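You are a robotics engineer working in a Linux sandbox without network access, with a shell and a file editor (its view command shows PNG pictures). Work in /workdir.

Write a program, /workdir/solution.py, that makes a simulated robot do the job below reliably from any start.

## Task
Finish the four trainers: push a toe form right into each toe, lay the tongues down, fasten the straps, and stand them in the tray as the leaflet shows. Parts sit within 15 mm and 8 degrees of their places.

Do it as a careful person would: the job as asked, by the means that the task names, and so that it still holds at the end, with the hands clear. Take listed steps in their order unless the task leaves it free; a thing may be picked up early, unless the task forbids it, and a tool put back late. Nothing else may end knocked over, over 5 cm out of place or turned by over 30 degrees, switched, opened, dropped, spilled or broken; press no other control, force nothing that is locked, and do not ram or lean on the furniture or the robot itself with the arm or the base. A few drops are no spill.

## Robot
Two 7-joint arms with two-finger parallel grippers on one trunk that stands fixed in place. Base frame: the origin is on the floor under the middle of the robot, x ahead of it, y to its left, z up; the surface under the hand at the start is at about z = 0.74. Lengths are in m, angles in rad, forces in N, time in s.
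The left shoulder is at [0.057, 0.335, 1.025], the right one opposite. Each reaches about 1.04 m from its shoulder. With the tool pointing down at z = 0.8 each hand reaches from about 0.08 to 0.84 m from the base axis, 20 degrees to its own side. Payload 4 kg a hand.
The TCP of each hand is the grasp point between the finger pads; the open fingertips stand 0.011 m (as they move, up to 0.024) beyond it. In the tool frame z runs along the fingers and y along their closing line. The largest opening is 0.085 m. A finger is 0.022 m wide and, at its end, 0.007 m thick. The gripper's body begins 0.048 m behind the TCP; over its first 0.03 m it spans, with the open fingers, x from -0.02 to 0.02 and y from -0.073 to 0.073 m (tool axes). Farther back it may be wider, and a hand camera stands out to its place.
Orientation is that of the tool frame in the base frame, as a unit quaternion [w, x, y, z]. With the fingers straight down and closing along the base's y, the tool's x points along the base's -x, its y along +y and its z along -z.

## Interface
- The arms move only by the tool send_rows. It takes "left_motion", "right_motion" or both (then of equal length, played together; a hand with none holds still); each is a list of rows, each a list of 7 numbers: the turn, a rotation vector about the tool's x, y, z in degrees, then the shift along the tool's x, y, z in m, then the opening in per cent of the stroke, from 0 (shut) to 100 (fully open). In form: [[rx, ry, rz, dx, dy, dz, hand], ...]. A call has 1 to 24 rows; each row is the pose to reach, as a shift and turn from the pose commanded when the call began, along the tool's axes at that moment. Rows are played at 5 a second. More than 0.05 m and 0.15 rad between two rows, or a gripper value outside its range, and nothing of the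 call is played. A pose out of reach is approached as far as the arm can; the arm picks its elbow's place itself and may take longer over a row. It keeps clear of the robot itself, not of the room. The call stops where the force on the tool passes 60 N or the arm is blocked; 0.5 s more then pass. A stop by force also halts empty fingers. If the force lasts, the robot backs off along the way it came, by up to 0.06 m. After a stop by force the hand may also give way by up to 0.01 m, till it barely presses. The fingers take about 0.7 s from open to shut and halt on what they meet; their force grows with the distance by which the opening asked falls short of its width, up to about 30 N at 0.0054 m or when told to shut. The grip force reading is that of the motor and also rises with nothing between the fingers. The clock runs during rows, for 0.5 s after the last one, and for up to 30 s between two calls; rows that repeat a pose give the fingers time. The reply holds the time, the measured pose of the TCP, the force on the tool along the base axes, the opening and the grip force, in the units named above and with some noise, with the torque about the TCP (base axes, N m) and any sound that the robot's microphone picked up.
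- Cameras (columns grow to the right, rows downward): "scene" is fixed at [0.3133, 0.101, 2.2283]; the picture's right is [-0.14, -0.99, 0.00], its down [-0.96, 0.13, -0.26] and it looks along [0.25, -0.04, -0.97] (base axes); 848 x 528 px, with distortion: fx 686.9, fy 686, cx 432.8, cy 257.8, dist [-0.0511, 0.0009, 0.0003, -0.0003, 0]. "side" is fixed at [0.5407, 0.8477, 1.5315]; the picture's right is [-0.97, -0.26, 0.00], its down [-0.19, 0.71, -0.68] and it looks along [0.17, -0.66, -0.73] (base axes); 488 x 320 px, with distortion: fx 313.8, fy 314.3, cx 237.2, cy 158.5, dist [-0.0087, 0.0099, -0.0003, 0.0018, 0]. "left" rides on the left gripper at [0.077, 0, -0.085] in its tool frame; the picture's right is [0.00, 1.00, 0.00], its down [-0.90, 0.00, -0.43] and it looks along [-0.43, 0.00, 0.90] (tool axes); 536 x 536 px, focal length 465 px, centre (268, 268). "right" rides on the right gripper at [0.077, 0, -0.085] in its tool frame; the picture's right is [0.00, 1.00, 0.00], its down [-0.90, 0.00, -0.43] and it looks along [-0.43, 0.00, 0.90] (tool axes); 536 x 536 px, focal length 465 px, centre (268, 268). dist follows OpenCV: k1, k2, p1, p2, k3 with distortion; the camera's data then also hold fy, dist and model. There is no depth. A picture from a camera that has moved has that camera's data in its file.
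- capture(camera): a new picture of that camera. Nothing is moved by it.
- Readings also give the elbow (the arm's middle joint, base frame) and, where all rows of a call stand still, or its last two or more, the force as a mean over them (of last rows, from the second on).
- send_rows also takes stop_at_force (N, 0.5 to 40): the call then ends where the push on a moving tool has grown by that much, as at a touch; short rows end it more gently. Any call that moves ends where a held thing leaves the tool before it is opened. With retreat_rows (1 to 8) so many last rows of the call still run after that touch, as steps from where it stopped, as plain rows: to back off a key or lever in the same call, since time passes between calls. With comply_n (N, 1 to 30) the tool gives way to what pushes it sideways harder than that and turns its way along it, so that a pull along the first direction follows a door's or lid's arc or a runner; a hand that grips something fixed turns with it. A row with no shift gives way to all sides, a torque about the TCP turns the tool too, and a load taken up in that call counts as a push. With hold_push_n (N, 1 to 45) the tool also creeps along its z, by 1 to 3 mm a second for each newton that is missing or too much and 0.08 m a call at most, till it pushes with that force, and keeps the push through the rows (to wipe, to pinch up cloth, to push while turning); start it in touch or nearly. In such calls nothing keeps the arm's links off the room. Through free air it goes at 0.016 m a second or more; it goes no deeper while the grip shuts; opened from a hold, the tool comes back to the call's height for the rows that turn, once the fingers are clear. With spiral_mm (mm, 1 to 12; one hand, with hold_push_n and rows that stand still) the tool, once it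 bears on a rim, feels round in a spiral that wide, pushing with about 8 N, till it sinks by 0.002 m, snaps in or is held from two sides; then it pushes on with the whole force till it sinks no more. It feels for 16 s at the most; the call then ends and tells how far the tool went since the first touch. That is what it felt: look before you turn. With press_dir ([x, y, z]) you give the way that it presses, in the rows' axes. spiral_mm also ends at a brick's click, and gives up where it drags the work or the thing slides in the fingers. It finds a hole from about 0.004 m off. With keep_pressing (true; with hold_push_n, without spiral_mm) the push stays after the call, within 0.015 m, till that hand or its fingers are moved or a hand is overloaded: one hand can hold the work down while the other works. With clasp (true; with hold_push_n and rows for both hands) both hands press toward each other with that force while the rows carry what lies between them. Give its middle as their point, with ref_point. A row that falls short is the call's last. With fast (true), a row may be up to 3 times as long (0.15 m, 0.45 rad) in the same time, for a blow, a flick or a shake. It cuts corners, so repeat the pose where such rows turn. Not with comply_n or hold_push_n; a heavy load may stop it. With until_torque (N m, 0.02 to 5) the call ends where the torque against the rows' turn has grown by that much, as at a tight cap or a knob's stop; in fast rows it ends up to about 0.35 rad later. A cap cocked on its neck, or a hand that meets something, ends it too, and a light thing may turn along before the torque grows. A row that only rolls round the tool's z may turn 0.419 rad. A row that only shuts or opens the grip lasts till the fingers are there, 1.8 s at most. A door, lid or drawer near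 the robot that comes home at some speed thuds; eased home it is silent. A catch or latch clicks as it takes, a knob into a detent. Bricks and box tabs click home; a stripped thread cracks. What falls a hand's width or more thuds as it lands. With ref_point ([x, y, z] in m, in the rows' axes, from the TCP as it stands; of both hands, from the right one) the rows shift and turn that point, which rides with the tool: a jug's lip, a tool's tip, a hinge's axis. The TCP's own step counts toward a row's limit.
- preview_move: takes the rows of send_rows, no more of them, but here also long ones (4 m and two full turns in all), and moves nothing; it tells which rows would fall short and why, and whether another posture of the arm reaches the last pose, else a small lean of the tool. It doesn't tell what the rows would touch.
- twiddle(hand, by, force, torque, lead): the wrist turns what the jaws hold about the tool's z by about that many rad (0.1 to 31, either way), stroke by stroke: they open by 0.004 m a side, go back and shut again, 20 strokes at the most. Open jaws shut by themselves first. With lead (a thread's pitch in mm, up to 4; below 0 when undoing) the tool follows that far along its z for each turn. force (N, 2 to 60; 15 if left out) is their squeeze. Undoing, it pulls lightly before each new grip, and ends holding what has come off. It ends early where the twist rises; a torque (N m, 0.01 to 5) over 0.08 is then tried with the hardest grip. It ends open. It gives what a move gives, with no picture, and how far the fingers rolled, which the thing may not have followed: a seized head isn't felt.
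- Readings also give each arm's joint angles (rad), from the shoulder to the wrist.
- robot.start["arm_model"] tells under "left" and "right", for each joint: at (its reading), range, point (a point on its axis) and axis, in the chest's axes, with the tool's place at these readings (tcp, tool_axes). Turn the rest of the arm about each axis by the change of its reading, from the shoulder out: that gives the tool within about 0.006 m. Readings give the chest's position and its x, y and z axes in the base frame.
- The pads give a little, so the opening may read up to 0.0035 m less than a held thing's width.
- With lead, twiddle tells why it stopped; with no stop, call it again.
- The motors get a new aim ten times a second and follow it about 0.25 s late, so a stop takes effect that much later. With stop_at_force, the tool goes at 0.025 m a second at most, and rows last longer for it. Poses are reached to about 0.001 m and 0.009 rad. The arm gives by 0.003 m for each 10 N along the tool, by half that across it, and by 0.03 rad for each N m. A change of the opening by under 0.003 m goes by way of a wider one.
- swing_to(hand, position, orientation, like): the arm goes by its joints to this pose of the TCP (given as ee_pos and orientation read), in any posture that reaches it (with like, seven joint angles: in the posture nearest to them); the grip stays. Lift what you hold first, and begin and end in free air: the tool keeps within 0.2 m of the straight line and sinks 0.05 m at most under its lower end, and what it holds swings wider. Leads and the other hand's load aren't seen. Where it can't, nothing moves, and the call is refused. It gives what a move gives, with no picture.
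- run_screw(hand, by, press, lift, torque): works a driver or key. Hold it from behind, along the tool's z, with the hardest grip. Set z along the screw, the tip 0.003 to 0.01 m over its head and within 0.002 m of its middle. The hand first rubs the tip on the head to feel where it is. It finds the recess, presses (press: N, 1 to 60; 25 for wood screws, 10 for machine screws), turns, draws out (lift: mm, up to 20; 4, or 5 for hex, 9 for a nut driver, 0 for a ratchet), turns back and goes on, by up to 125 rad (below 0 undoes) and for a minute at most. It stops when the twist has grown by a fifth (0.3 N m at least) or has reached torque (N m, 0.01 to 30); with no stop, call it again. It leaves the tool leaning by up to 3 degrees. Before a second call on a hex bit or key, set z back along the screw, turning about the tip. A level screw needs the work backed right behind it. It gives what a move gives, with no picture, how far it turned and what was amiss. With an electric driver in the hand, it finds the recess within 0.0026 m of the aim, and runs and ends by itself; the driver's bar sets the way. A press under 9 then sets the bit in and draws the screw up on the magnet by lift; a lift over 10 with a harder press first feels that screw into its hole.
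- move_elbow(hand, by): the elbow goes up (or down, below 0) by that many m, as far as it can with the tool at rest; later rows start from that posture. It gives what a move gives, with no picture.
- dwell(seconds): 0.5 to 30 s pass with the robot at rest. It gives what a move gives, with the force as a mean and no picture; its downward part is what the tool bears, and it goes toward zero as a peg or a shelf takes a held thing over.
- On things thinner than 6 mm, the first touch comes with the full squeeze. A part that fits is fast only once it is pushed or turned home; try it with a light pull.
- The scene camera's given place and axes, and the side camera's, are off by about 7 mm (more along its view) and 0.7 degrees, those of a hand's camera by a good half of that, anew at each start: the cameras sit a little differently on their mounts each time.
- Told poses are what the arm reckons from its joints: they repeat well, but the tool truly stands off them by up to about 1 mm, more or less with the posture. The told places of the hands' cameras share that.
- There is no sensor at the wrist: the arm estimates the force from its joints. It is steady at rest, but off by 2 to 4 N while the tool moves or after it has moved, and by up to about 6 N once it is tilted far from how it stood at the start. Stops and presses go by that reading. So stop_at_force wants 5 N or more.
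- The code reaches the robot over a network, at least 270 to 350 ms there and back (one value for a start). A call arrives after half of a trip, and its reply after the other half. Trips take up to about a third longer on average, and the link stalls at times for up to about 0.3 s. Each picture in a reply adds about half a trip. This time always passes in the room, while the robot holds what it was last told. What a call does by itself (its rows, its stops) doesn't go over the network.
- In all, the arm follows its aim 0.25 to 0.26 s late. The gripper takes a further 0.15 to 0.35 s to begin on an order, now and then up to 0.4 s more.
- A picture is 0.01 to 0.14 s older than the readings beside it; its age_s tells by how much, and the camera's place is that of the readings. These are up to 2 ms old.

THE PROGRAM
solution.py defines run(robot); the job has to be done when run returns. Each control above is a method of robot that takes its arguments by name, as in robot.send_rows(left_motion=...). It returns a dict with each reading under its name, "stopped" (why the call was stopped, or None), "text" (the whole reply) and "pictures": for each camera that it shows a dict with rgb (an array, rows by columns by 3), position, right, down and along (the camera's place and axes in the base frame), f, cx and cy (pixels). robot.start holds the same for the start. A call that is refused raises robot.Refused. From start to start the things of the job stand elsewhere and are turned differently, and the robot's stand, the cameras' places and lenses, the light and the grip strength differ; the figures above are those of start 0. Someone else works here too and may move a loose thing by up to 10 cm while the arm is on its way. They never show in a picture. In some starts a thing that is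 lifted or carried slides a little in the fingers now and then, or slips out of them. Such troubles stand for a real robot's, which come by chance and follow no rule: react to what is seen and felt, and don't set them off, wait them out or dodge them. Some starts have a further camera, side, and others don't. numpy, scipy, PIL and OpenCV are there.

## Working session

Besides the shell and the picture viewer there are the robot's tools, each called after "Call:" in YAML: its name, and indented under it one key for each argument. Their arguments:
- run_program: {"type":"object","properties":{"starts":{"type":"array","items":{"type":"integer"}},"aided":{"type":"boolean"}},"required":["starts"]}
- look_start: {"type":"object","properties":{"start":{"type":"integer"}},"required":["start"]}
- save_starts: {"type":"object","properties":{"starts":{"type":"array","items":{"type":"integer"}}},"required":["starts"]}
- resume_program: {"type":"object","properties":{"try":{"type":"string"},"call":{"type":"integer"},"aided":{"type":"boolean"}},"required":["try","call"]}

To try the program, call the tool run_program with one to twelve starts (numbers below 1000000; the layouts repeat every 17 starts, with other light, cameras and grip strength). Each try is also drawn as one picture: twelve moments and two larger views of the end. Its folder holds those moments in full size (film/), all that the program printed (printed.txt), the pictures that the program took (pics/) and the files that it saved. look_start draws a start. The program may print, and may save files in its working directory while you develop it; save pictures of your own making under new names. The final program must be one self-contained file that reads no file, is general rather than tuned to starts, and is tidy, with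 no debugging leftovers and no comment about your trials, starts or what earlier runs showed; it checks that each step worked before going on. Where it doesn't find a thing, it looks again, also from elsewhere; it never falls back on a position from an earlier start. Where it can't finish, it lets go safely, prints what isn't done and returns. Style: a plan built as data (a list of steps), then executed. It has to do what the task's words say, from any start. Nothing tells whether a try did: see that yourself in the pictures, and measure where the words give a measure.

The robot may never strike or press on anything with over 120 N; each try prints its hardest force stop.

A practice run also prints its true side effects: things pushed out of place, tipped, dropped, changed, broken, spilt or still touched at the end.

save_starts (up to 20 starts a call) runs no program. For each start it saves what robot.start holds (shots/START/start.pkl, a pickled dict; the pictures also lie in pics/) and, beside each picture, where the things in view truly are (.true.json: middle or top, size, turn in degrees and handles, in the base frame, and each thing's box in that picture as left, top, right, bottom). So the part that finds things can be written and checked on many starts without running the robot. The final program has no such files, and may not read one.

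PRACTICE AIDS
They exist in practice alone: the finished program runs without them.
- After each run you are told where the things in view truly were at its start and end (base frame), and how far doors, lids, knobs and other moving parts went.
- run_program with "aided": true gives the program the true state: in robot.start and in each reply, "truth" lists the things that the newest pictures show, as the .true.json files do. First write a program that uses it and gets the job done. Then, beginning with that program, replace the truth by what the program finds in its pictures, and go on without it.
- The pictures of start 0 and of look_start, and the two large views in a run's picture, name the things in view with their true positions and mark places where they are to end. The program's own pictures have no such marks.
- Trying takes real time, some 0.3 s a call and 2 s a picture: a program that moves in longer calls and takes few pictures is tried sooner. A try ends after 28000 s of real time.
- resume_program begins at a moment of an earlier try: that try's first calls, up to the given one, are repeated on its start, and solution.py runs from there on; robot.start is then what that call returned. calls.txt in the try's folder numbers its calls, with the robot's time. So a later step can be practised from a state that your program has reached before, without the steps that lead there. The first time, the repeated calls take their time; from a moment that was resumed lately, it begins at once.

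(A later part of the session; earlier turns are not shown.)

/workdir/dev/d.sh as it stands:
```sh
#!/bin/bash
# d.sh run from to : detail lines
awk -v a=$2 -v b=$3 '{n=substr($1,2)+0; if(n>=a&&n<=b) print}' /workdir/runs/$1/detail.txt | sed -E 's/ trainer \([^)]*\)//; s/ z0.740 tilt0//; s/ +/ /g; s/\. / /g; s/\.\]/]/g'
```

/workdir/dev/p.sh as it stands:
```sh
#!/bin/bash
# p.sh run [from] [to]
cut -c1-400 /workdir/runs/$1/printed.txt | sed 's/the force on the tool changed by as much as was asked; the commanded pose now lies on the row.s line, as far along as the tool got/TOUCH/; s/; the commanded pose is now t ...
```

```bash
cd /workdir && dev/d.sh 028_start121 44 58; echo; dev/d.sh 028_start121 143 153; echo;  dev/d.sh 028_start121 203 213; echo;  dev/d.sh 028_start121 226 245; ls runs/028_start121 | head; ls runs/028_start121/film
```

```text
#44 t139 begin:1456 l [0.703 0.14 0.976] g85.1 F[1.0, 0.8, 0.4]
#45 t142 travel:1435 l [0.641 0.14 0.97 ] g85.1 F[0.7, 0.3, -0.8]
#47 t144 begin:1456 l [0.641 0.14 0.97 ] g68.3 F[0.8, 0.1, -0.3]
#48 t147 travel:1435 l [0.687 0.144 0.974] g68.3 F[1.4, 0.3, -0.8]
#49 t149 pick_form:1602 l [0.687 0.144 0.832] g68.3 F[1.4, 1.0, 1.4]
#51 t153 pick_form:1604 l [0.687 0.144 0.782] g68.3 F[-0.8, 0.2, -0.3]
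#52 t155 pick_form:1606 l [0.687 0.144 0.782] g49.2 F[1.0, 2.2, -0.7]
#53 t157 pick_form:1609 l [0.686 0.144 0.832] g49.2 F[0.8, 1.9, -0.3] inhand [-1 -0 -0] dtilt -0 dyaw 0
#54 t160 rise:1430 l [0.687 0.144 0.993] g49.2 F[0.4, 0.4, 2.0] inhand [-0 -0 0] dtilt -0 dyaw -0
#55 t166 travel:1435 l [0.592 0.567 1.036] g49.2 F[1.6, -0.4, 2.2] inhand [-1 0 -0] dtilt -0 dyaw 0
#56 t168 put_form_in:1713 l [0.591 0.567 0.973] g43.9 F[0.6, -2.0, -1.7] inhand [ 109 103 -268] dtilt 18 dyaw 86
#57 t169 recover:1584 l [0.592 0.568 0.976] g45.2 F[0.9, -0.7, 0.9] inhand [ 330 -140 182] dtilt -58 dyaw -72
#58 t171 let_go:1570 l [0.592 0.568 0.976] g55.1 F[1.3, -0.5, 0.5]

#143 t362 travel:1435 l [0.686 0.144 0.974] g68.3 F[0.2, 0.5, 1.0]
#144 t364 pick_form:1602 l [0.686 0.144 0.832] g68.3 F[0.3, -0.7, -0.7]
#146 t368 pick_form:1604 l [0.686 0.144 0.782] g68.3 F[-0.3, 0.5, -0.3]
#147 t370 pick_form:1606 l [0.686 0.144 0.782] g48.8 F[-0.9, -0.2, 0.0]
#148 t372 pick_form:1609 l [0.686 0.144 0.832] g48.8 F[0.8, 1.5, 0.1] inhand [-0 0 -0] dtilt -0 dyaw -1
#149 t375 rise:1430 l [0.686 0.144 0.992] g48.8 F[-1.1, -0.4, -1.6] inhand [-0 0 -0] dtilt -0 dyaw -1
#150 t382 travel:1435 l [0.591 0.568 1.037] g48.8 F[-0.5, -1.9, 1.8] inhand [-0 -0 -1] dtilt -0 dyaw -0
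#151 t383 put_form_in:1713 l [0.592 0.568 0.947] g43.9 F[0.7, -0.9, 2.2] inhand [ 402 -600 336] dtilt -58 dyaw 107
#152 t385 recover:1584 l [0.592 0.568 0.947] g45.2 F[0.0, -0.7, 2.0] inhand [ 395 -600 340] dtilt -58 dyaw 107
#153 t387 let_go:1570 l [0.592 0.568 0.947] g55.1 F[-0.4, -0.3, 2.3]

#203 t500 travel:1435 r [ 0.906 -0.263 0.97 ] g85.1 F[-1.0, 1.3, 0.9]
#205 t504 begin:1456 r [ 0.905 -0.263 0.97 ] g68.3 F[0.2, 0.7, -1.2]
#206 t506 travel:1435 r [ 0.948 -0.265 0.975] g68.3 F[-0.1, 1.2, -0.3]
#207 t508 pick_form:1602 r [ 0.964 -0.263 0.826] g68.3 F[-0.3, 0.5, 1.0]
#209 t513 pick_form:1604 r [ 0.964 -0.263 0.778] g68.3 F[-0.1, -0.2, 1.4]
#210 t516 pick_form:1606 r [ 0.964 -0.263 0.779] g48.5 F[-0.3, -0.4, 1.6]
#211 t517 pick_form:1609 r [ 0.964 -0.263 0.829] g48.5 F[0.9, 0.4, 0.0] inhand [ 1 -0 -1] dtilt -0 dyaw -0
#212 t522 begin:1458 r [0.752 0.058 0.826] g44.9 F[0.7, 0.6, -1.2] inhand [ -9 -25 -31] dtilt 12 dyaw 12
#213 t524 recover:1584 r [0.751 0.06 0.828] g44.9 F[-0.5, -0.7, 0.0] inhand [ -8 -27 -27] dtilt 12 dyaw 12

#226 t555 begin:1456 l [0.44 0.33 1.095] g68.0 F[0.5, -0.5, 0.4]
#227 t559 travel:1435 l [0.725 0.035 0.974] g68.0 F[0.1, 2.1, -0.9]
#228 t561 pick_form:1602 l [0.726 0.035 0.832] g68.0 F[-0.5, 2.2, 2.6]
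#230 t565 pick_form:1604 l [0.726 0.035 0.782] g68.0 F[0.2, -0.1, 0.0]
#231 t568 pick_form:1606 l [0.726 0.035 0.786] g52.1 F[-2.6, 1.9, 6.2]
#232 t569 pick_form:1609 l [0.726 0.036 0.833] g51.5 F[-0.7, 0.7, 0.4] inhand [ 2 -0 8] dtilt 13 dyaw -5
#233 t572 rise:1430 l [0.725 0.035 0.993] g51.5 F[1.0, 1.4, 0.2] inhand [ 3 -0 10] dtilt 13 dyaw -5
#234 t579 travel:1435 l [0.593 0.568 1.038] g51.5 F[2.3, -0.6, 2.3] inhand [ 3 -1 9] dtilt -13 dyaw -4
#235 t580 put_form_in:1713 l [0.593 0.568 0.949] g51.5 F[1.4, 0.3, 2.6] inhand [ 2 -1 9] dtilt -13 dyaw -4
#237 t582 put_form_in:1715 l [0.604 0.564 0.928] g51.5 F[1.5, -1.7, 0.4] inhand [ 2 -1 10] dtilt -13 dyaw -4 | blue right err(2.0,0.3,-0.0) T/S [60.0, 86.0]
#238 t586 put_form_in:1718 l [0.636 0.552 0.875] g50.5 F[1.8, -0.3, 0.3] inhand [ 1 -1 10] dtilt -25 dyaw -6 | blue right err(-8.0,3.3,4.0) T/S [66.1, 86.3] form [-19 -2 116] t33 y-2
#239 t589 put_form_in:1719 l [0.592 0.567 0.948] g50.5 F[0.6, -2.2, 1.3] inhand [-1 -1 11] dtilt -25 dyaw -6
#240 t591 recover:1584 l [0.592 0.567 0.948] g50.5 F[-0.1, -1.2, 1.1] inhand [-0 -1 10] dtilt -25 dyaw -6
#241 t597 begin:1458 l [0.685 0.145 0.937] g50.2 F[0.8, 1.0, 0.5] inhand [-0 -1 10] dtilt 25 dyaw -7
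#242 t599 begin:1458 l [0.684 0.145 0.818] g50.2 F[-0.6, 1.7, 0.4] inhand [-0 -1 10] dtilt 25 dyaw -7
#243 t600 set_form_down:1614 l [0.684 0.145 0.818] g50.2 F[-0.7, 1.2, -1.0] inhand [-0 -1 11] dtilt 25 dyaw -7
#244 t603 set_form_down:1616 l [0.685 0.145 0.788] g45.2 F[2.1, 0.7, -0.3] inhand [ 9 -1 -4] dtilt -0 dyaw -7
#245 t605 let_go:1570 l [0.685 0.145 0.789] g65.3 F[0.9, 0.7, 0.5]
calls.txt
cap_003.pkl
cap_005.pkl
cap_007.pkl
cap_009.pkl
cap_011.pkl
cap_014.pkl
cap_016.pkl
cap_018.pkl
cap_020.pkl
00_0s.png
01_43s.png
02_104s.png
03_149s.png
04_215s.png
05_307s.png
06_426s.png
07_591s.png
08_816s.png
09_955s.png
10_1121s.png
11_1265s.png
```

```bash
cd /workdir && cat > dev/straps.py <<'E'
import sys,glob,pickle,re
for d in sorted(glob.glob(f'/workdir/runs/{sys.argv[1]}_start*')):
    prev=None; out=[]
    for f in sorted(glob.glob(d+'/cap_*.pkl'), key=lambda f:int(re.findall(r'(\d+)\.pkl',f)[0])):
        c=pickle.load(open(f,'rb'))
        cur={k['name']:k['now'] for k in c['truth'] if 'now' in k}
        if prev is None: prev={}
        for k,v in cur.items():
            p=prev.get(k, 86 if 'strap' in k else 60)
            if abs(v-p)>4 and v>3: out.append(f"{f[-7:-4]} {k} {p}->{v} ({c['tag'][:30]})")
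            if abs(v-p)>4: prev[k]=v
    print(d[-3:], *out, sep='\n   ')
E
python3 dev/straps.py 028; python3 dev/straps.py 026
```

```text
102
   005 green left strap end 86->68.8 (survey)
   005 green right strap end 86->68.8 (survey)
   007 blue left strap end 86->68.8 (survey)
   029 blue right strap end 86->68.8 (look_at<inspect<carry_out)
   071 blue left strap end 68.8->53.7 (look_at<inspect<carry_out)
   093 blue left strap 86->67.1 (look_at<inspect<carry_out)
   172 blue left strap end 53.7->49.6 (look_at<inspect<carry_out)
   172 blue left strap 67.1->62.1 (look_at<inspect<carry_out)
   199 blue left strap 62.1->57.2 (look_at<inspect<carry_out)
   226 blue left strap end 49.6->44.6 (look_at<inspect<carry_out)
   252 blue left strap end 44.6->40.1 (look_at<inspect<carry_out)
   252 blue left strap 57.2->50.1 (look_at<inspect<carry_out)
120
   003 green left strap end 86->68.8 (survey)
   003 blue left strap end 86->68.8 (survey)
   003 green right strap end 86->68.8 (survey)
   024 blue right strap end 86->68.8 (read_label<survey)
121
   003 green left strap end 86->68.8 (survey)
   003 green right strap end 86->68.8 (survey)
   005 blue left strap end 86->68.8 (survey)
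   027 blue right strap end 86->68.8 (look_at<inspect<carry_out)
   250 blue right tongue 60->66.1 (look_at<inspect<carry_out)
123
   003 blue left strap end 86->68.8 (survey)
   003 green left strap end 86->68.8 (survey)
   003 green right strap end 86->68.8 (survey)
   024 blue right strap end 86->68.8 (read_label<survey)
124
   003 green left strap end 86->68.8 (survey)
   003 blue left strap end 86->68.8 (survey)
   005 blue right strap end 86->68.8 (survey)
   014 green right strap end 86->68.8 (survey)
   051 blue right inner collar -0.0->12.2 (look_at<inspect<carry_out)
   051 blue right outer collar -0.0->10.3 (look_at<inspect<carry_out)
125
   003 green left strap end 86->68.8 (survey)
   003 blue left strap end 86->68.8 (survey)
   014 green right strap end 86->68.8 (survey)
   027 blue right strap end 86->68.8 (look_at<inspect<carry_out)
   110 blue left strap end 68.8->47.3 (glance<put_form_in<fill<carry_)
   145 blue left strap 86->59.1 (look_at<inspect<carry_out)
   261 blue left strap end 47.3->39.8 (look_at<inspect<carry_out)
   261 blue left tongue 60->67.7 (look_at<inspect<carry_out)
   261 blue left strap 59.1->49.7 (look_at<inspect<carry_out)
126
   005 green left strap end 86->68.8 (survey)
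   005 blue left strap end 86->68.8 (survey)
   016 green right strap end 86->68.8 (survey)
   029 blue right strap end 86->68.8 (look_at<inspect<carry_out)
127
   003 blue left strap end 86->68.8 (survey)
   003 green right strap end 86->68.8 (survey)
   003 green left strap end 86->68.8 (survey)
   014 blue right strap end 86->68.8 (survey)
   073 blue left strap end 68.8->42.0 (glance<put_form_in<fill<carry_)
   132 blue left strap 86->52.5 (look_at<inspect<carry_out)
   423 blue left strap end 42.0->34.9 (look_at<inspect<carry_out)
   423 blue left tongue 60->39.9 (look_at<inspect<carry_out)
   423 blue left strap 52.5->43.6 (look_at<inspect<carry_out)
   436 blue left tongue 39.9->33.2 (look_at<inspect<carry_out)
   449 blue left strap end 34.9->27.1 (look_at<inspect<carry_out)
   449 blue left tongue 33.2->26.2 (look_at<inspect<carry_out)
   449 blue left strap 43.6->33.9 (look_at<inspect<carry_out)
   462 blue left strap 33.9->38.3 (look_at<inspect<carry_out)
   473 blue left strap end 27.1->32.2 (look_at<inspect<carry_out)
   473 blue left tongue 26.2->21.3 (look_at<inspect<carry_out)
   495 blue left strap 38.3->43.4 (look_at<inspect<carry_out)
102
   005 green left strap end 86->68.8 (survey)
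   005 green right strap end 86->68.8 (survey)
   007 blue left strap end 86->68.8 (survey)
   021 blue right strap end 86->68.8 (look_at<inspect<carry_out)
105
   005 green left strap end 86->68.8 (survey)
   007 blue left strap end 86->68.8 (survey)
   012 green right strap end 86->68.8 (survey)
   021 blue right strap end 86->68.8 (survey)
120
   003 green left strap end 86->68.8 (survey)
   003 blue left strap end 86->68.8 (survey)
   003 green right strap end 86->68.8 (survey)
   016 blue right strap end 86->68.8 (read_label<survey)
121
   003 green left strap end 86->68.8 (survey)
   003 green right strap end 86->68.8 (survey)
   005 blue left strap end 86->68.8 (survey)
   019 blue right strap end 86->68.8 (look_at<inspect<carry_out)
122
   005 green left strap end 86->68.8 (survey)
   007 blue left strap end 86->68.8 (survey)
   012 green right strap end 86->68.8 (survey)
   021 blue right strap end 86->68.8 (survey)
123
   003 blue left strap end 86->68.8 (survey)
   003 green left strap end 86->68.8 (survey)
   003 green right strap end 86->68.8 (survey)
   019 blue right strap end 86->68.8 (survey)
124
   003 green left strap end 86->68.8 (survey)
   003 blue left strap end 86->68.8 (survey)
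   005 blue right strap end 86->68.8 (survey)
   010 green right strap end 86->68.8 (survey)
   043 blue right inner collar -0.0->5.6 (look_at<inspect<carry_out)
   043 blue right outer collar -0.0->7.5 (look_at<inspect<carry_out)
   089 blue right tongue 60->75.0 (search<look_at<inspect<carry_o)
125
   003 green left strap end 86->68.8 (survey)
   003 blue left strap end 86->68.8 (survey)
   010 green right strap end 86->68.8 (survey)
   019 blue right strap end 86->68.8 (look_at<inspect<carry_out)
126
   005 green left strap end 86->68.8 (survey)
   005 blue left strap end 86->68.8 (survey)
   012 green right strap end 86->68.8 (survey)
   021 blue right strap end 86->68.8 (look_at<inspect<carry_out)
127
   003 blue left strap end 86->68.8 (survey)
   003 green right strap end 86->68.8 (survey)
   003 green left strap end 86->68.8 (survey)
   010 blue right strap end 86->68.8 (survey)
```

```bash
cd /workdir && dev/d.sh 028_start127 56 76; dev/p.sh 028_start127 1 25; echo; dev/d.sh 028_start102 43 58; dev/p.sh 028_start102 1 20; sed -n 55,58p runs/028_start102/calls.txt | cut -c1-400
```

```text
#56 t161 set_form_down:1616 l [0.667 0.032 0.781] g48.7 F[1.2, 0.6, 0.4] inhand [-0 -1 -0] dtilt -0 dyaw 1
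#57 t163 let_go:1570 l [0.667 0.032 0.781] g64.1 F[0.9, 0.4, -0.5]
#58 t164 set_form_down:1618 l [0.667 0.032 0.832] g64.1 F[1.3, 1.4, -0.4]
#59 t166 set_form_down:1619 l [0.66 0.035 0.973] g64.1 F[0.2, 0.1, -0.4]
#60 t168 begin:1456 l [0.66 0.035 0.973] g84.8 F[0.2, 0.3, 0.3]
#61 t178 travel:1435 l [0.604 0.031 0.97 ] g84.8 F[-0.1, 1.6, 0.3]
#63 t180 begin:1456 l [0.604 0.031 0.97 ] g68.0 F[-0.5, 1.4, 0.4]
#64 t183 travel:1435 l [0.65 0.023 0.974] g68.0 F[0.4, 1.6, 0.2]
#65 t185 pick_form:1602 l [0.65 0.023 0.832] g68.0 F[-0.4, 0.7, 1.2]
#67 t188 pick_form:1604 l [0.65 0.023 0.782] g68.0 F[-0.2, 1.4, -1.3]
#68 t190 pick_form:1606 l [0.65 0.024 0.782] g49.3 F[-0.1, 1.4, -0.8]
#69 t192 pick_form:1609 l [0.65 0.024 0.832] g49.3 F[0.8, 1.1, -0.2] inhand [-0 -0 -0] dtilt -0 dyaw -0
#70 t195 rise:1430 l [0.651 0.023 0.992] g49.3 F[-0.1, 0.8, 0.5] inhand [ 0 -0 -0] dtilt -0 dyaw -0
#71 t201 travel:1435 l [0.628 0.507 1.037] g49.3 F[-0.8, 0.3, 0.7] inhand [ 0 0 -0] dtilt -1 dyaw -0
#72 t202 put_form_in:1713 l [0.627 0.506 0.948] g49.3 F[0.2, 0.2, 0.7] inhand [-0 0 0] dtilt -1 dyaw -0
#74 t204 put_form_in:1715 l [0.637 0.514 0.928] g49.3 F[0.8, 0.1, 1.4] inhand [0 1 0] dtilt -1 dyaw -0 | blue right err(0.6,1.6,-0.4) T/S [60.0, 86.0]
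#75 t209 put_form_in:1718 l [0.66 0.535 0.863] g48.7 F[1.2, 0.7, 0.0] inhand [ 0 -0 -0] dtilt 2 dyaw 0 | blue right err(0.6,1.6,0.6) T/S [60.0, 86.1] form [-16 0 99] t48 y1
#76 t211 work_fork:1726 l [0.661 0.535 0.863] g61.9 F[0.3, 0.7, -0.6] | blue right err(0.6,1.6,0.6) T/S [60.0, 86.1] form [-15 -1 99] t48 y0
#22 t58 read_label
  #27 saw blue right (0.673,0.546,41) err(0.6,1.6,-0.4) T/S [60.0, 86.0] = None 0 0 0
#27 t95 put_form_in blue right
  #29 saw form (0.894,0.494,-166) err(0.3,1.2,0.9)
#29 t99 pick_form form [left cost 0.4 at [0.891 0.493 0.829] yaw 14 tilt 30 roll -0]
#36 t114 set_form_down [left cost 7.7 at [0.663 0.033 0.819] yaw -32 tilt 30 roll -0]
  #46 saw form (0.666,0.032,147) err(0.4,1.1,-1.5) z0.745 tilt0
#46 t136 pick_form form [left cost 0.1 at [0.665 0.033 0.831] yaw -33 tilt 0 roll 0]
#53 t153 set_form_down [left cost 1.2 at [0.667 0.032 0.816] yaw -151 tilt 0 roll 0]
  #62 saw form (0.664,0.031,29) err(-0.8,1.2,-0.0) z0.745 tilt0
#62 t178 pick_form form [left cost 0.3 at [0.65  0.023 0.832] yaw 29 tilt 50 roll 0]
   #79 row 6 (left hand): the held thing left the tool [0.2, -0.1, 0.3]
  #86 saw blue right (0.673,0.546,41) err(0.6,1.6,0.6) T/S [60.0, 86.2] form [-11.  -2.  57.] t18 y-2 = 52.0 -4.0 0 0
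#86 t230 stroke blue right form_pushes 12 Seat(shortfall=np.float64(52.0), skew=np.float64(-4.0), standing=False)
      #91 TRUE MOVE toe form0 [0.665 0.536 0.797] -> [0.673 0.54  0.794] yaw -53.0 tilt 16
      #92 TRUE MOVE toe form0 [0.673 0.54  0.794] -> [0.68  0.545 0.786] yaw -52.0 tilt 7
  #96 saw blue right (0.672,0.545,41) err(0.8,0.9,0.6) T/S [60.0, 86.2] form [ 8. -5. 46.] t7 y-2 = 43.0 -6.0 0 0
#96 t254 stroke blue right form_pushes 12 Seat(shortfall=np.float64(43.0), skew=np.float64(-6.0), standing=False)
  #106 saw blue right (0.671,0.545,40) err(0.4,0.6,0.2) T/S [59.9, 86.3] form [ 8. -4. 45.] t6 y-2 = 42.0 -5.0 0 0
#106 t276 stroke blue right form_presses 9 Seat(shortfall=np.float64(42.0), skew=np.float64(-5.0), standing=False)
      #112 TRUE MOVE toe form0 [0.68  0.546 0.785] -> [0.693 0.561 0.783] yaw -53.0 tilt 0
      #112 TRUE MOVE blue right [0.671 0.544 0.793] -> [0.66  0.534 0.793] yaw -50.0 tilt 0
  #118 saw blue right (0.661,0.536,40) err(0.7,1.6,-0.4) T/S [59.9, 86.3] form [43. -1. 43.] t0 y-3 = 9.0 1.0 0 0
#118 t302 stroke blue right form_presses 9 Seat(shortfall=np.float64(9.0), skew=np.float64(1.0), standing=False)
      #124 TRUE MOVE toe form0 [0.693 0.561 0.783] -> [0.698 0.568 0.783] yaw -52.0 tilt 1

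#43 t131 set_form_down:1618 l [0.602 0.121 0.834] g63.7 F[0.4, 0.1, -2.4]
#44 t133 set_form_down:1619 l [0.601 0.121 0.976] g63.7 F[1.6, 0.7, -1.1]
#45 t135 begin:1456 l [0.601 0.121 0.976] g85.1 F[1.4, 0.8, -0.7]
#46 t145 travel:1435 l [0.54 0.122 0.97 ] g85.1 F[1.8, 1.6, 1.7]
#48 t147 begin:1456 l [0.54 0.122 0.97 ] g68.3 F[1.4, 1.4, 1.4]
#49 t150 travel:1435 l [0.586 0.114 0.974] g68.3 F[-0.4, 1.8, 0.5]
#50 t152 pick_form:1602 l [0.586 0.114 0.832] g68.3 F[0.4, 3.1, 2.3]
#52 t155 pick_form:1604 l [0.587 0.114 0.782] g68.3 F[1.3, 3.3, 2.8]
#53 t157 pick_form:1606 l [0.586 0.114 0.782] g48.8 F[1.4, 2.9, 2.8]
#54 t159 pick_form:1609 l [0.586 0.114 0.832] g48.8 F[0.7, 2.6, 0.4] inhand [ 1 0 -1] dtilt -0 dyaw 0
#55 t162 rise:1430 l [0.586 0.114 0.992] g48.8 F[0.0, 3.7, -0.8] inhand [1 0 0] dtilt -0 dyaw 0
#56 t169 travel:1435 l [0.616 0.543 1.036] g48.8 F[1.3, 0.4, 0.2] inhand [ 1 -0 -0] dtilt 1 dyaw 0
#57 t170 put_form_in:1713 l [0.616 0.542 0.949] g48.8 F[-0.2, 0.7, -0.4] inhand [ 1 1 -0] dtilt -0 dyaw 0
#24 t60 read_label
  #29 saw blue right (0.675,0.539,-4) err(1.2,0.6,-0.8) T/S [60.0, 86.0] = None 0 0 0
#29 t98 put_form_in blue right
  #31 saw form (0.879,0.346,162) err(0.1,0.0,0.4)
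#31 t103 pick_form form [left cost 0.3 at [0.88  0.346 0.829] yaw -18 tilt 20 roll -0]
#38 t119 set_form_down [left cost 1.5 at [0.601 0.121 0.819] yaw -150 tilt 20 roll -0]
  #47 saw form (0.600,0.122,30) err(-0.8,0.0,-0.2) z0.745 tilt0
#47 t145 pick_form form [left cost 0.4 at [0.586 0.114 0.832] yaw 30 tilt 50 roll 0]
   #64 row 3 (left hand): the held thing left the tool [0.8, 0.5, -1.1]
  #71 saw blue right (0.675,0.539,-4) err(0.8,0.4,0.4) T/S [60.0, 86.2] form [-5. -2. 56.] t17 y0 = 47.0 -2.0 0 0
#71 t198 stroke blue right form_pushes 12 Seat(shortfall=np.float64(47.0), skew=np.float64(-2.0), standing=False)
      #76 TRUE MOVE toe form1 [0.669 0.537 0.796] -> [0.675 0.536 0.794] yaw -96.0 tilt 15
      #77 TRUE MOVE toe form1 [0.675 0.536 0.794] -> [0.692 0.535 0.782] yaw -98.0 tilt 2
  #81 saw blue right (0.677,0.539,-3) err(0.8,0.2,0.6) T/S [60.0, 86.3] form [16. -3. 42.] t2 y-4 = 34.0 0.0 0 0
#81 t220 stroke blue right form_pushes 12 Seat(shortfall=np.float64(34.0), skew=np.float64(0.0), standing=False)
      #87 TRUE MOVE blue right [0.676 0.539 0.793] -> [0.685 0.538 0.793] yaw -94.0 tilt 0
      #87 TRUE MOVE toe form1 [0.692 0.535 0.782] -> [0.736 0.535 0.783] yaw -94.0 tilt 1
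  #91 saw blue right (0.686,0.538,-4) err(0.8,-0.4,0.1) T/S [59.9, 86.6] form [51.  1. 43.] t1 y0 = 1.0 1.0 0 0
  #93 saw blue left (0.636,0.391,3) err(1.4,-0.6,-0.6) T/S [60.0, 67.1] = None 0 0 0
#93 t247 put_form_in blue left
55 161.9 s send_rows
56 169.0 s swing_to
57 170.4 s send_rows
58 170.7 s capture
```

```bash
cd /workdir; ls runs | tr '\n' ' '; echo; grep -h "INHAND\|left the tool" runs/028_start12[0-7]/printed.txt | grep -v "^ *#[0-9]* send_rows stopped in row [1-9] .*left the tool" | cut -c1-170 | sed 's/ \+/ /g' | head -60
```

```text
002_start0 003_start0 004_start9 005_start5 006_start5 007_start5 008_start10 008_start12 008_start21 008_start24 008_start32 008_start40 009_start1 009_start12 009_start6 009_start7 010_start7 011_start7 012_start12 013_start12 014_start12 015_start12 016_start12 017_start1 017_start12 018_start1 018_start12 019_start100 019_start101 019_start102 019_start104 019_start105 019_start107 019_start111 019_start12 020_start104 020_start105 021_start104 021_start105 022_start105 023_start105 024_start105 025_start105 026_start102 026_start105 026_start120 026_start121 026_start122 026_start123 026_start124 026_start125 026_start126 026_start127 027_start121 028_start102 028_start120 028_start121 028_start123 028_start124 028_start125 028_start126 028_start127 
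 INHAND #56 t168 put_form_in:1713 l [0.591 0.567 0.973] g43.9 F[0.6, -2.0, -1.7] inhand [ 109. 103. -268.] dtilt 18 dyaw 86
 INHAND #57 t169 recover:1584 l [0.592 0.568 0.976] g45.2 F[0.9, -0.7, 0.9] inhand [ 330. -140. 182.] dtilt -58 dyaw -72
 #151 send_rows heard: thud | stopped in row 3 (left hand): the held thing left the tool; the commanded pose is now the measured one [0.7, -0.9, 2.2]
 INHAND #151 t383 put_form_in:1713 l [0.592 0.568 0.947] g43.9 F[0.7, -0.9, 2.2] inhand [ 402. -600. 336.] dtilt -58 dyaw 107
 INHAND #152 t385 recover:1584 l [0.592 0.568 0.947] g45.2 F[0.0, -0.7, 2.0] inhand [ 395. -600. 340.] dtilt -58 dyaw 107
 #212 send_rows stopped in row 19 (right hand): the held thing left the tool; the commanded pose is now the measured one [0.7, 0.6, -1.2]
 INHAND #212 t522 begin:1458 r [0.752 0.058 0.826] g44.9 F[0.7, 0.6, -1.2] inhand [ -9. -25. -31.] dtilt 12 dyaw 12
 INHAND #232 t569 pick_form:1609 l [0.726 0.036 0.833] g51.5 F[-0.7, 0.7, 0.4] inhand [ 2. -0. 8.] dtilt 13 dyaw -5
 INHAND #234 t579 travel:1435 l [0.593 0.568 1.038] g51.5 F[2.3, -0.6, 2.3] inhand [ 3. -1. 9.] dtilt -13 dyaw -4
 INHAND #238 t586 put_form_in:1718 l [0.636 0.552 0.875] g50.5 F[1.8, -0.3, 0.3] inhand [ 1. -1. 10.] dtilt -25 dyaw -6
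 INHAND #241 t597 begin:1458 l [0.685 0.145 0.937] g50.2 F[0.8, 1.0, 0.5] inhand [-0. -1. 10.] dtilt 25 dyaw -7
 INHAND #244 t603 set_form_down:1616 l [0.685 0.145 0.788] g45.2 F[2.1, 0.7, -0.3] inhand [ 9. -1. -4.] dtilt -0 dyaw -7
 #261 swing_to stopped (left hand): the held thing left the tool; the commanded pose is now the measured one [1.3, 3.3, 2.2]
 INHAND #261 t645 travel:1435 l [0.7 0.423 0.997] g43.9 F[1.3, 3.3, 2.2] inhand [ 128. 27. -162.] dtilt 128 dyaw -150
 INHAND #262 t648 travel:1438 l [0.44 0.329 1.095] g45.2 F[0.5, 0.2, 1.2] inhand [391. 127. -59.] dtilt 131 dyaw 177
 INHAND #263 t652 travel:1441 l [0.603 0.568 1.036] g45.2 F[0.2, -1.1, 1.2] inhand [282. -63. -4.] dtilt 113 dyaw -159
 INHAND #264 t654 put_form_in:1713 l [0.603 0.568 0.947] g45.2 F[1.7, -1.3, 1.6] inhand [206. -64. 42.] dtilt 113 dyaw -159
 INHAND #266 t656 put_form_in:1715 l [0.614 0.562 0.928] g45.2 F[-0.3, -0.8, 0.1] inhand [183. -63. 42.] dtilt 113 dyaw -159
 #41 send_rows stopped in row 18 (left hand): the held thing left the tool; the commanded pose is now the measured one [1.2, 0.1, -0.3]
 INHAND #41 t128 put_form_in:1718 l [0.677 0.49 0.862] g44.5 F[1.2, 0.1, -0.3] inhand [-3. -2. -7.] dtilt 13 dyaw 1
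 INHAND #296 t692 pick_form:1609 r [ 0.849 -0.191 0.829] g47.5 F[-1.0, 1.3, -1.0] inhand [ 0. -0. -3.] dtilt 11 dyaw -0
 INHAND #299 t700 set_form_down:1616 r [0.666 0.03 0.786] g47.2 F[-0.3, 1.2, 1.3] inhand [ 1. -0. -1.] dtilt -0 dyaw 1
 INHAND #226 t554 put_form_in:1719 l [0.639 0.364 0.948] g48.5 F[-2.0, -1.7, 0.0] inhand [-1. -0. 1.] dtilt -13 dyaw -1
 INHAND #228 t561 begin:1458 l [0.695 0.146 0.816] g48.5 F[-2.2, -2.2, 0.3] inhand [-1. -1. 2.] dtilt 12 dyaw -1
 INHAND #230 t565 set_form_down:1616 l [0.696 0.146 0.783] g48.5 F[-2.4, -0.1, 2.0] inhand [-0. -0. -1.] dtilt -0 dyaw -1
 INHAND #251 t611 put_form_in:1718 l [0.695 0.362 0.863] g48.7 F[-0.3, -3.3, 1.0] inhand [-1. 0. 3.] dtilt -15 dyaw -1
 INHAND #191 t475 put_form_in:1718 l [0.663 0.373 0.863] g48.7 F[0.9, 0.9, 0.2] inhand [-1. -0. 2.] dtilt -16 dyaw -0
```

```bash
cd /workdir && dev/d.sh 028_start121 31 41;echo; dev/d.sh 028_start121 256 266; echo; dev/d.sh 028_start121 372 408 | grep inhand; echo ---026; grep inhand runs/026_start121/detail.txt | cut -c1-130 | sed 's/ \+/ /g' | head -50
```

```text
#31 t110 travel:1435 l [0.85 0.584 0.975] g68.3 F[0.3, -1.3, 0.2]
#32 t112 pick_form:1602 l [0.851 0.585 0.83 ] g68.3 F[1.1, 0.9, 1.2]
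#34 t116 pick_form:1604 l [0.85 0.584 0.778] g68.3 F[-0.5, 0.4, 0.3]
#35 t118 pick_form:1606 l [0.85 0.584 0.779] g48.8 F[-0.7, 0.6, -0.5]
#36 t120 pick_form:1609 l [0.849 0.585 0.829] g48.8 F[0.4, 0.8, -0.9] inhand [-0 0 -0] dtilt -0 dyaw -0
#37 t126 begin:1458 l [0.703 0.14 0.843] g48.8 F[0.3, 1.1, 1.2] inhand [-0 1 0] dtilt -0 dyaw 0
#38 t127 begin:1458 l [0.703 0.14 0.818] g48.8 F[0.9, 0.2, 0.1] inhand [-0 0 0] dtilt -0 dyaw 0
#39 t128 set_form_down:1614 l [0.703 0.14 0.819] g48.8 F[0.6, -0.1, 0.0] inhand [-1 0 -0] dtilt -0 dyaw 0
#40 t131 set_form_down:1616 l [0.703 0.14 0.784] g48.8 F[0.4, 0.2, -0.4] inhand [-0 -0 -0] dtilt -0 dyaw 0
#41 t133 let_go:1570 l [0.703 0.14 0.784] g63.7 F[0.7, -0.2, 0.7]

#257 t633 pick_form:1604 l [0.696 0.143 0.782] g68.0 F[-0.1, 0.4, 0.8]
#258 t636 pick_form:1606 l [0.696 0.143 0.782] g49.2 F[-0.6, -0.2, 0.7]
#259 t638 pick_form:1609 l [0.696 0.143 0.832] g49.2 F[1.1, 0.5, 0.5] inhand [-1 0 -0] dtilt -0 dyaw -1
#260 t640 rise:1430 l [0.696 0.142 0.992] g49.2 F[0.4, 0.9, -1.5] inhand [-0 0 -0] dtilt -0 dyaw -0
#261 t645 travel:1435 l [0.7 0.423 0.997] g43.9 F[1.3, 3.3, 2.2] inhand [ 128 27 -162] dtilt 128 dyaw -150
#262 t648 travel:1438 l [0.44 0.329 1.095] g45.2 F[0.5, 0.2, 1.2] inhand [391 127 -59] dtilt 131 dyaw 177
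#263 t652 travel:1441 l [0.603 0.568 1.036] g45.2 F[0.2, -1.1, 1.2] inhand [282 -63 -4] dtilt 113 dyaw -159
#264 t654 put_form_in:1713 l [0.603 0.568 0.947] g45.2 F[1.7, -1.3, 1.6] inhand [206 -64 42] dtilt 113 dyaw -159
#266 t656 put_form_in:1715 l [0.614 0.562 0.928] g45.2 F[-0.3, -0.8, 0.1] inhand [183 -63 42] dtilt 113 dyaw -159 | blue right err(1.7,-0.5,0.4) T/S [66.1, 86.3]

#378 t882 pick_form:1609 r [ 0.824 -0.132 0.828] g48.5 F[0.9, 1.6, -0.1] inhand [ 1 -0 0] dtilt -0 dyaw -0
#379 t886 begin:1458 r [0.663 0.137 0.819] g48.5 F[0.3, 1.2, 0.2] inhand [ 1 -0 -1] dtilt -0 dyaw 0
#380 t887 set_form_down:1614 r [0.663 0.137 0.819] g48.5 F[0.7, 1.0, 0.3] inhand [ 1 0 -0] dtilt -0 dyaw 0
#381 t890 set_form_down:1616 r [0.663 0.137 0.784] g48.5 F[0.0, 0.4, 1.4] inhand [ 0 -0 -0] dtilt -0 dyaw 0
#395 t922 pick_form:1609 l [0.635 0.145 0.832] g49.2 F[0.9, 0.4, -0.5] inhand [1 0 0] dtilt -0 dyaw 0
#396 t925 rise:1430 l [0.635 0.145 0.992] g49.2 F[0.4, 2.0, -1.5] inhand [1 1 1] dtilt -0 dyaw 0
#397 t932 travel:1435 l [0.603 0.568 1.037] g49.2 F[0.2, -1.2, 0.5] inhand [ 1 -0 -0] dtilt 0 dyaw 0
#398 t933 put_form_in:1713 l [0.603 0.568 0.948] g49.2 F[2.2, 1.6, -0.1] inhand [ 2 0 -0] dtilt 0 dyaw 0
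#400 t936 put_form_in:1715 l [0.614 0.562 0.928] g49.2 F[1.4, -0.5, 1.5] inhand [2 1 0] dtilt -0 dyaw 0 | blue right err(1.4,0.0,0.8) T/S [66.1, 86.3]
#401 t941 put_form_in:1718 l [0.643 0.551 0.864] g48.8 F[1.1, -1.8, -0.7] inhand [ 1 -0 -1] dtilt 1 dyaw 0 | blue right err(1.4,-1.0,0.8) T/S [66.0, 86.3] form [-15 -0 99] t47 y1
---026
#28 t88 pick_form:1560 l [0.852 0.585 0.815] g47.2 F[1.3, -1.7, 0.9] inhand [ -1. 0. -16.] dtilt -0 dyaw 0
#29 t94 begin:1415 l [0.711 0.198 0.965] g47.2 F[0.8, 0.0, -1.0] inhand [-1. 1. -7.] dtilt -0 dyaw -0
#30 t98 begin:1415 l [0.654 0.039 0.805] g47.2 F[-0.4, -0.2, 0.0] inhand [-1. -0. -6.] dtilt -0 dyaw 0
#31 t99 set_form_down:1565 l [0.654 0.038 0.805] g47.2 F[0.1, -1.0, 0.2] inhand [-2. 0. -7.] dtilt -0 dyaw 0
#32 t101 set_form_down:1567 l [0.654 0.038 0.786] g47.2 F[0.2, 0.2, 1.0] inhand [-2. -0. -7.] dtilt -0 dyaw 0
#45 t128 pick_form:1560 l [0.639 0.048 0.811] g0.0 F[0.0, -1.3, -0.9] inhand [ -7. 1. -42.] dtilt -0 dyaw 0
#46 t130 recover:1535 l [0.639 0.048 0.811] g0.0 F[-0.2, 0.9, -0.2] inhand [ -6. 1. -42.] dtilt -0 dyaw 0
#64 t180 pick_form:1560 l [0.634 0.052 0.819] g47.2 F[0.5, -0.2, 0.5] inhand [ 1. 0. -17.] dtilt -0 dyaw 0
#65 t182 rise:1387 l [0.634 0.052 0.936] g0.0 F[0.4, -0.4, 1.6] inhand [ -17. -24. -158.] dtilt -1 dyaw 43
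#66 t184 recover:1535 l [0.634 0.053 0.934] g0.0 F[0.9, -0.5, -0.8] inhand [ -15. -24. -155.] dtilt -0 dyaw 43
#84 t233 pick_form:1560 l [0.632 0.035 0.823] g47.2 F[1.1, -2.0, 0.8] inhand [ -0. 0. -14.] dtilt 6 dyaw 0
#85 t236 begin:1415 l [0.659 0.034 0.808] g47.2 F[0.2, -0.9, 2.5] inhand [-1. 1. -3.] dtilt 6 dyaw -0
#86 t237 set_form_down:1565 l [0.659 0.034 0.807] g47.2 F[1.2, -1.4, 1.5] inhand [-0. 1. -3.] dtilt 6 dyaw -0
#87 t239 set_form_down:1567 l [0.659 0.034 0.788] g47.2 F[1.6, -0.9, 1.5] inhand [-0. 0. -3.] dtilt 6 dyaw -0
#100 t267 pick_form:1560 l [0.639 0.048 0.819] g0.0 F[0.8, 0.6, 0.9] inhand [ 0. 1. -50.] dtilt -0 dyaw -0
#101 t268 recover:1535 l [0.639 0.048 0.819] g0.0 F[1.5, -0.2, 0.4] inhand [ 0. 1. -50.] dtilt -0 dyaw -0
#119 t318 pick_form:1560 l [0.639 0.049 0.803] g0.0 F[0.6, -0.9, -1.2] inhand [ 0. 1. -35.] dtilt -0 dyaw 0
#120 t320 recover:1535 l [0.639 0.05 0.803] g0.0 F[-0.4, -2.3, -0.9] inhand [ 0. 1. -34.] dtilt -0 dyaw 0
#138 t369 pick_form:1560 l [0.643 0.049 0.82 ] g46.9 F[-1.0, 0.4, -0.7] inhand [ 0. 0. -18.] dtilt -0 dyaw 0
#139 t372 rise:1387 l [0.644 0.049 0.991] g46.9 F[0.6, 1.8, 0.8] inhand [ 0. 1. -8.] dtilt -0 dyaw 0
#140 t378 travel:1392 l [0.587 0.566 1.032] g46.9 F[1.2, -0.9, 2.3] inhand [ 0. -0. -8.] dtilt -0 dyaw -0
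#141 t380 put_form_in:1661 l [0.593 0.567 0.943] g46.9 F[0.7, -1.6, 1.4] inhand [-0. 0. -8.] dtilt -0 dyaw -0
#143 t382 put_form_in:1663 l [0.604 0.563 0.923] g46.9 F[1.9, -1.6, 0.3] inhand [ 0. 0. -8.] dtilt 0 dyaw -0 | blue right trainer
#144 t387 put_form_in:1666 l [0.635 0.552 0.859] g46.9 F[0.9, -1.6, 1.0] inhand [ 0. 0. -7.] dtilt 0 dyaw -0 | blue right trainer
#197 t517 pick_form:1560 l [0.868 0.297 0.815] g47.5 F[0.0, 0.8, 0.3] inhand [ -0. -0. -16.] dtilt -0 dyaw -0
#198 t520 rise:1387 l [0.831 0.304 0.987] g47.5 F[0.4, 1.3, 0.9] inhand [-1. -0. -9.] dtilt -0 dyaw -0
#199 t524 travel:1392 l [0.789 0.245 0.954] g0.0 F[1.3, -1.0, 1.0] inhand [ -49. 138. -190.] dtilt 170 dyaw 166
#200 t527 travel:1395 l [0.44 0.33 1.095] g0.0 F[0.3, 0.7, 1.1] inhand [-344. -199. -187.] dtilt -9 dyaw 156
#201 t534 travel:1398 l [0.574 0.049 0.98 ] g0.0 F[1.3, -0.3, 1.4] inhand [ 296. -80. -217.] dtilt 169 dyaw -31
#202 t536 set_form_down:1565 l [0.604 0.039 0.806] g0.0 F[1.6, -1.9, 2.9] inhand [274. -56. -43.] dtilt 169 dyaw -31
#203 t538 recover:1535 l [0.604 0.039 0.805] g0.0 F[1.6, -1.5, 0.6] inhand [274. -57. -42.] dtilt 169 dyaw -31
#219 t583 pick_form:1560 l [0.863 0.122 0.815] g58.4 F[0.1, -0.1, 0.8] inhand [-3. -1. -9.] dtilt 169 dyaw 179
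#220 t589 begin:1415 l [0.603 0.039 0.805] g58.4 F[1.0, -1.3, 1.3] inhand [-3. -0. -9.] dtilt 169 dyaw 179
#221 t590 set_form_down:1565 l [0.604 0.039 0.805] g58.4 F[0.0, -2.8, 2.1] inhand [-3. -1. -9.] dtilt 169 dyaw 179
#222 t592 set_form_down:1567 l [0.604 0.039 0.77 ] g58.4 F[2.0, -0.5, 2.1] inhand [-3. -1. -9.] dtilt 169 dyaw 179
#352 t892 pick_form:1560 r [ 0.954 -0.263 0.813] g46.9 F[-0.1, 0.0, -1.0] inhand [ 0. 1. -16.] dtilt -0 dyaw 0
#353 t895 rise:1387 r [ 0.954 -0.263 0.986] g46.9 F[-0.4, 0.8, 0.1] inhand [ 0. -0. -9.] dtilt -0 dyaw 0
#354 t900 travel:1392 r [ 0.575 -0.2 1.033] g46.9 F[0.4, 0.7, 0.3] inhand [ 0. 0. -10.] dtilt 0 dyaw -0
#355 t901 put_form_in:1661 r [ 0.575 -0.201 0.944] g46.9 F[0.4, 0.3, -0.1] inhand [ -0. -0. -10.] dtilt -0 dyaw 0
#357 t903 put_form_in:1663 r [ 0.587 -0.202 0.924] g46.9 F[0.3, 0.1, 0.8] inhand [ 0. 0. -9.] dtilt -0 dyaw 0 | green right trai
#358 t908 put_form_in:1666 r [ 0.62 -0.206 0.858] g46.9 F[0.8, 0.5, -0.3] inhand [-1. 0. -9.] dtilt 0 dyaw 0 | green right trai
#459 t1160 pick_form:1560 r [ 0.864 -0.171 0.819] g46.9 F[0.5, 1.3, 0.5] inhand [ 0. -1. -14.] dtilt 5 dyaw 1
#460 t1165 begin:1415 r [0.605 0.146 0.833] g46.9 F[-1.1, 0.4, -0.7] inhand [ 0. 0. -4.] dtilt 5 dyaw 0
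#461 t1167 begin:1415 r [0.606 0.146 0.808] g46.9 F[0.4, 0.1, -0.5] inhand [ 1. 0. -4.] dtilt 5 dyaw 0
#462 t1168 set_form_down:1565 r [0.606 0.146 0.808] g46.9 F[0.5, 1.2, -0.3] inhand [ 0. 0. -4.] dtilt 5 dyaw 0
#463 t1170 set_form_down:1567 r [0.606 0.146 0.79 ] g46.9 F[1.0, 0.9, 1.9] inhand [ 1. -1. -4.] dtilt 5 dyaw 0
#476 t1198 pick_form:1560 r [0.591 0.136 0.803] g0.0 F[0.0, 1.8, -1.0] inhand [ -8. -1. -34.] dtilt -0 dyaw 0
#477 t1200 recover:1535 r [0.591 0.136 0.803] g0.0 F[-0.1, 1.8, -0.3] inhand [ -8. -0. -34.] dtilt -0 dyaw 0
#495 t1250 pick_form:1560 r [0.585 0.133 0.802] g0.0 F[-0.2, 1.0, 0.2] inhand [ 1. -0. -33.] dtilt -1 dyaw -1
#496 t1251 recover:1535 r [0.585 0.132 0.801] g0.0 F[0.1, 2.6, 0.4] inhand [ 1. 0. -32.] dtilt -0 dyaw -1
```

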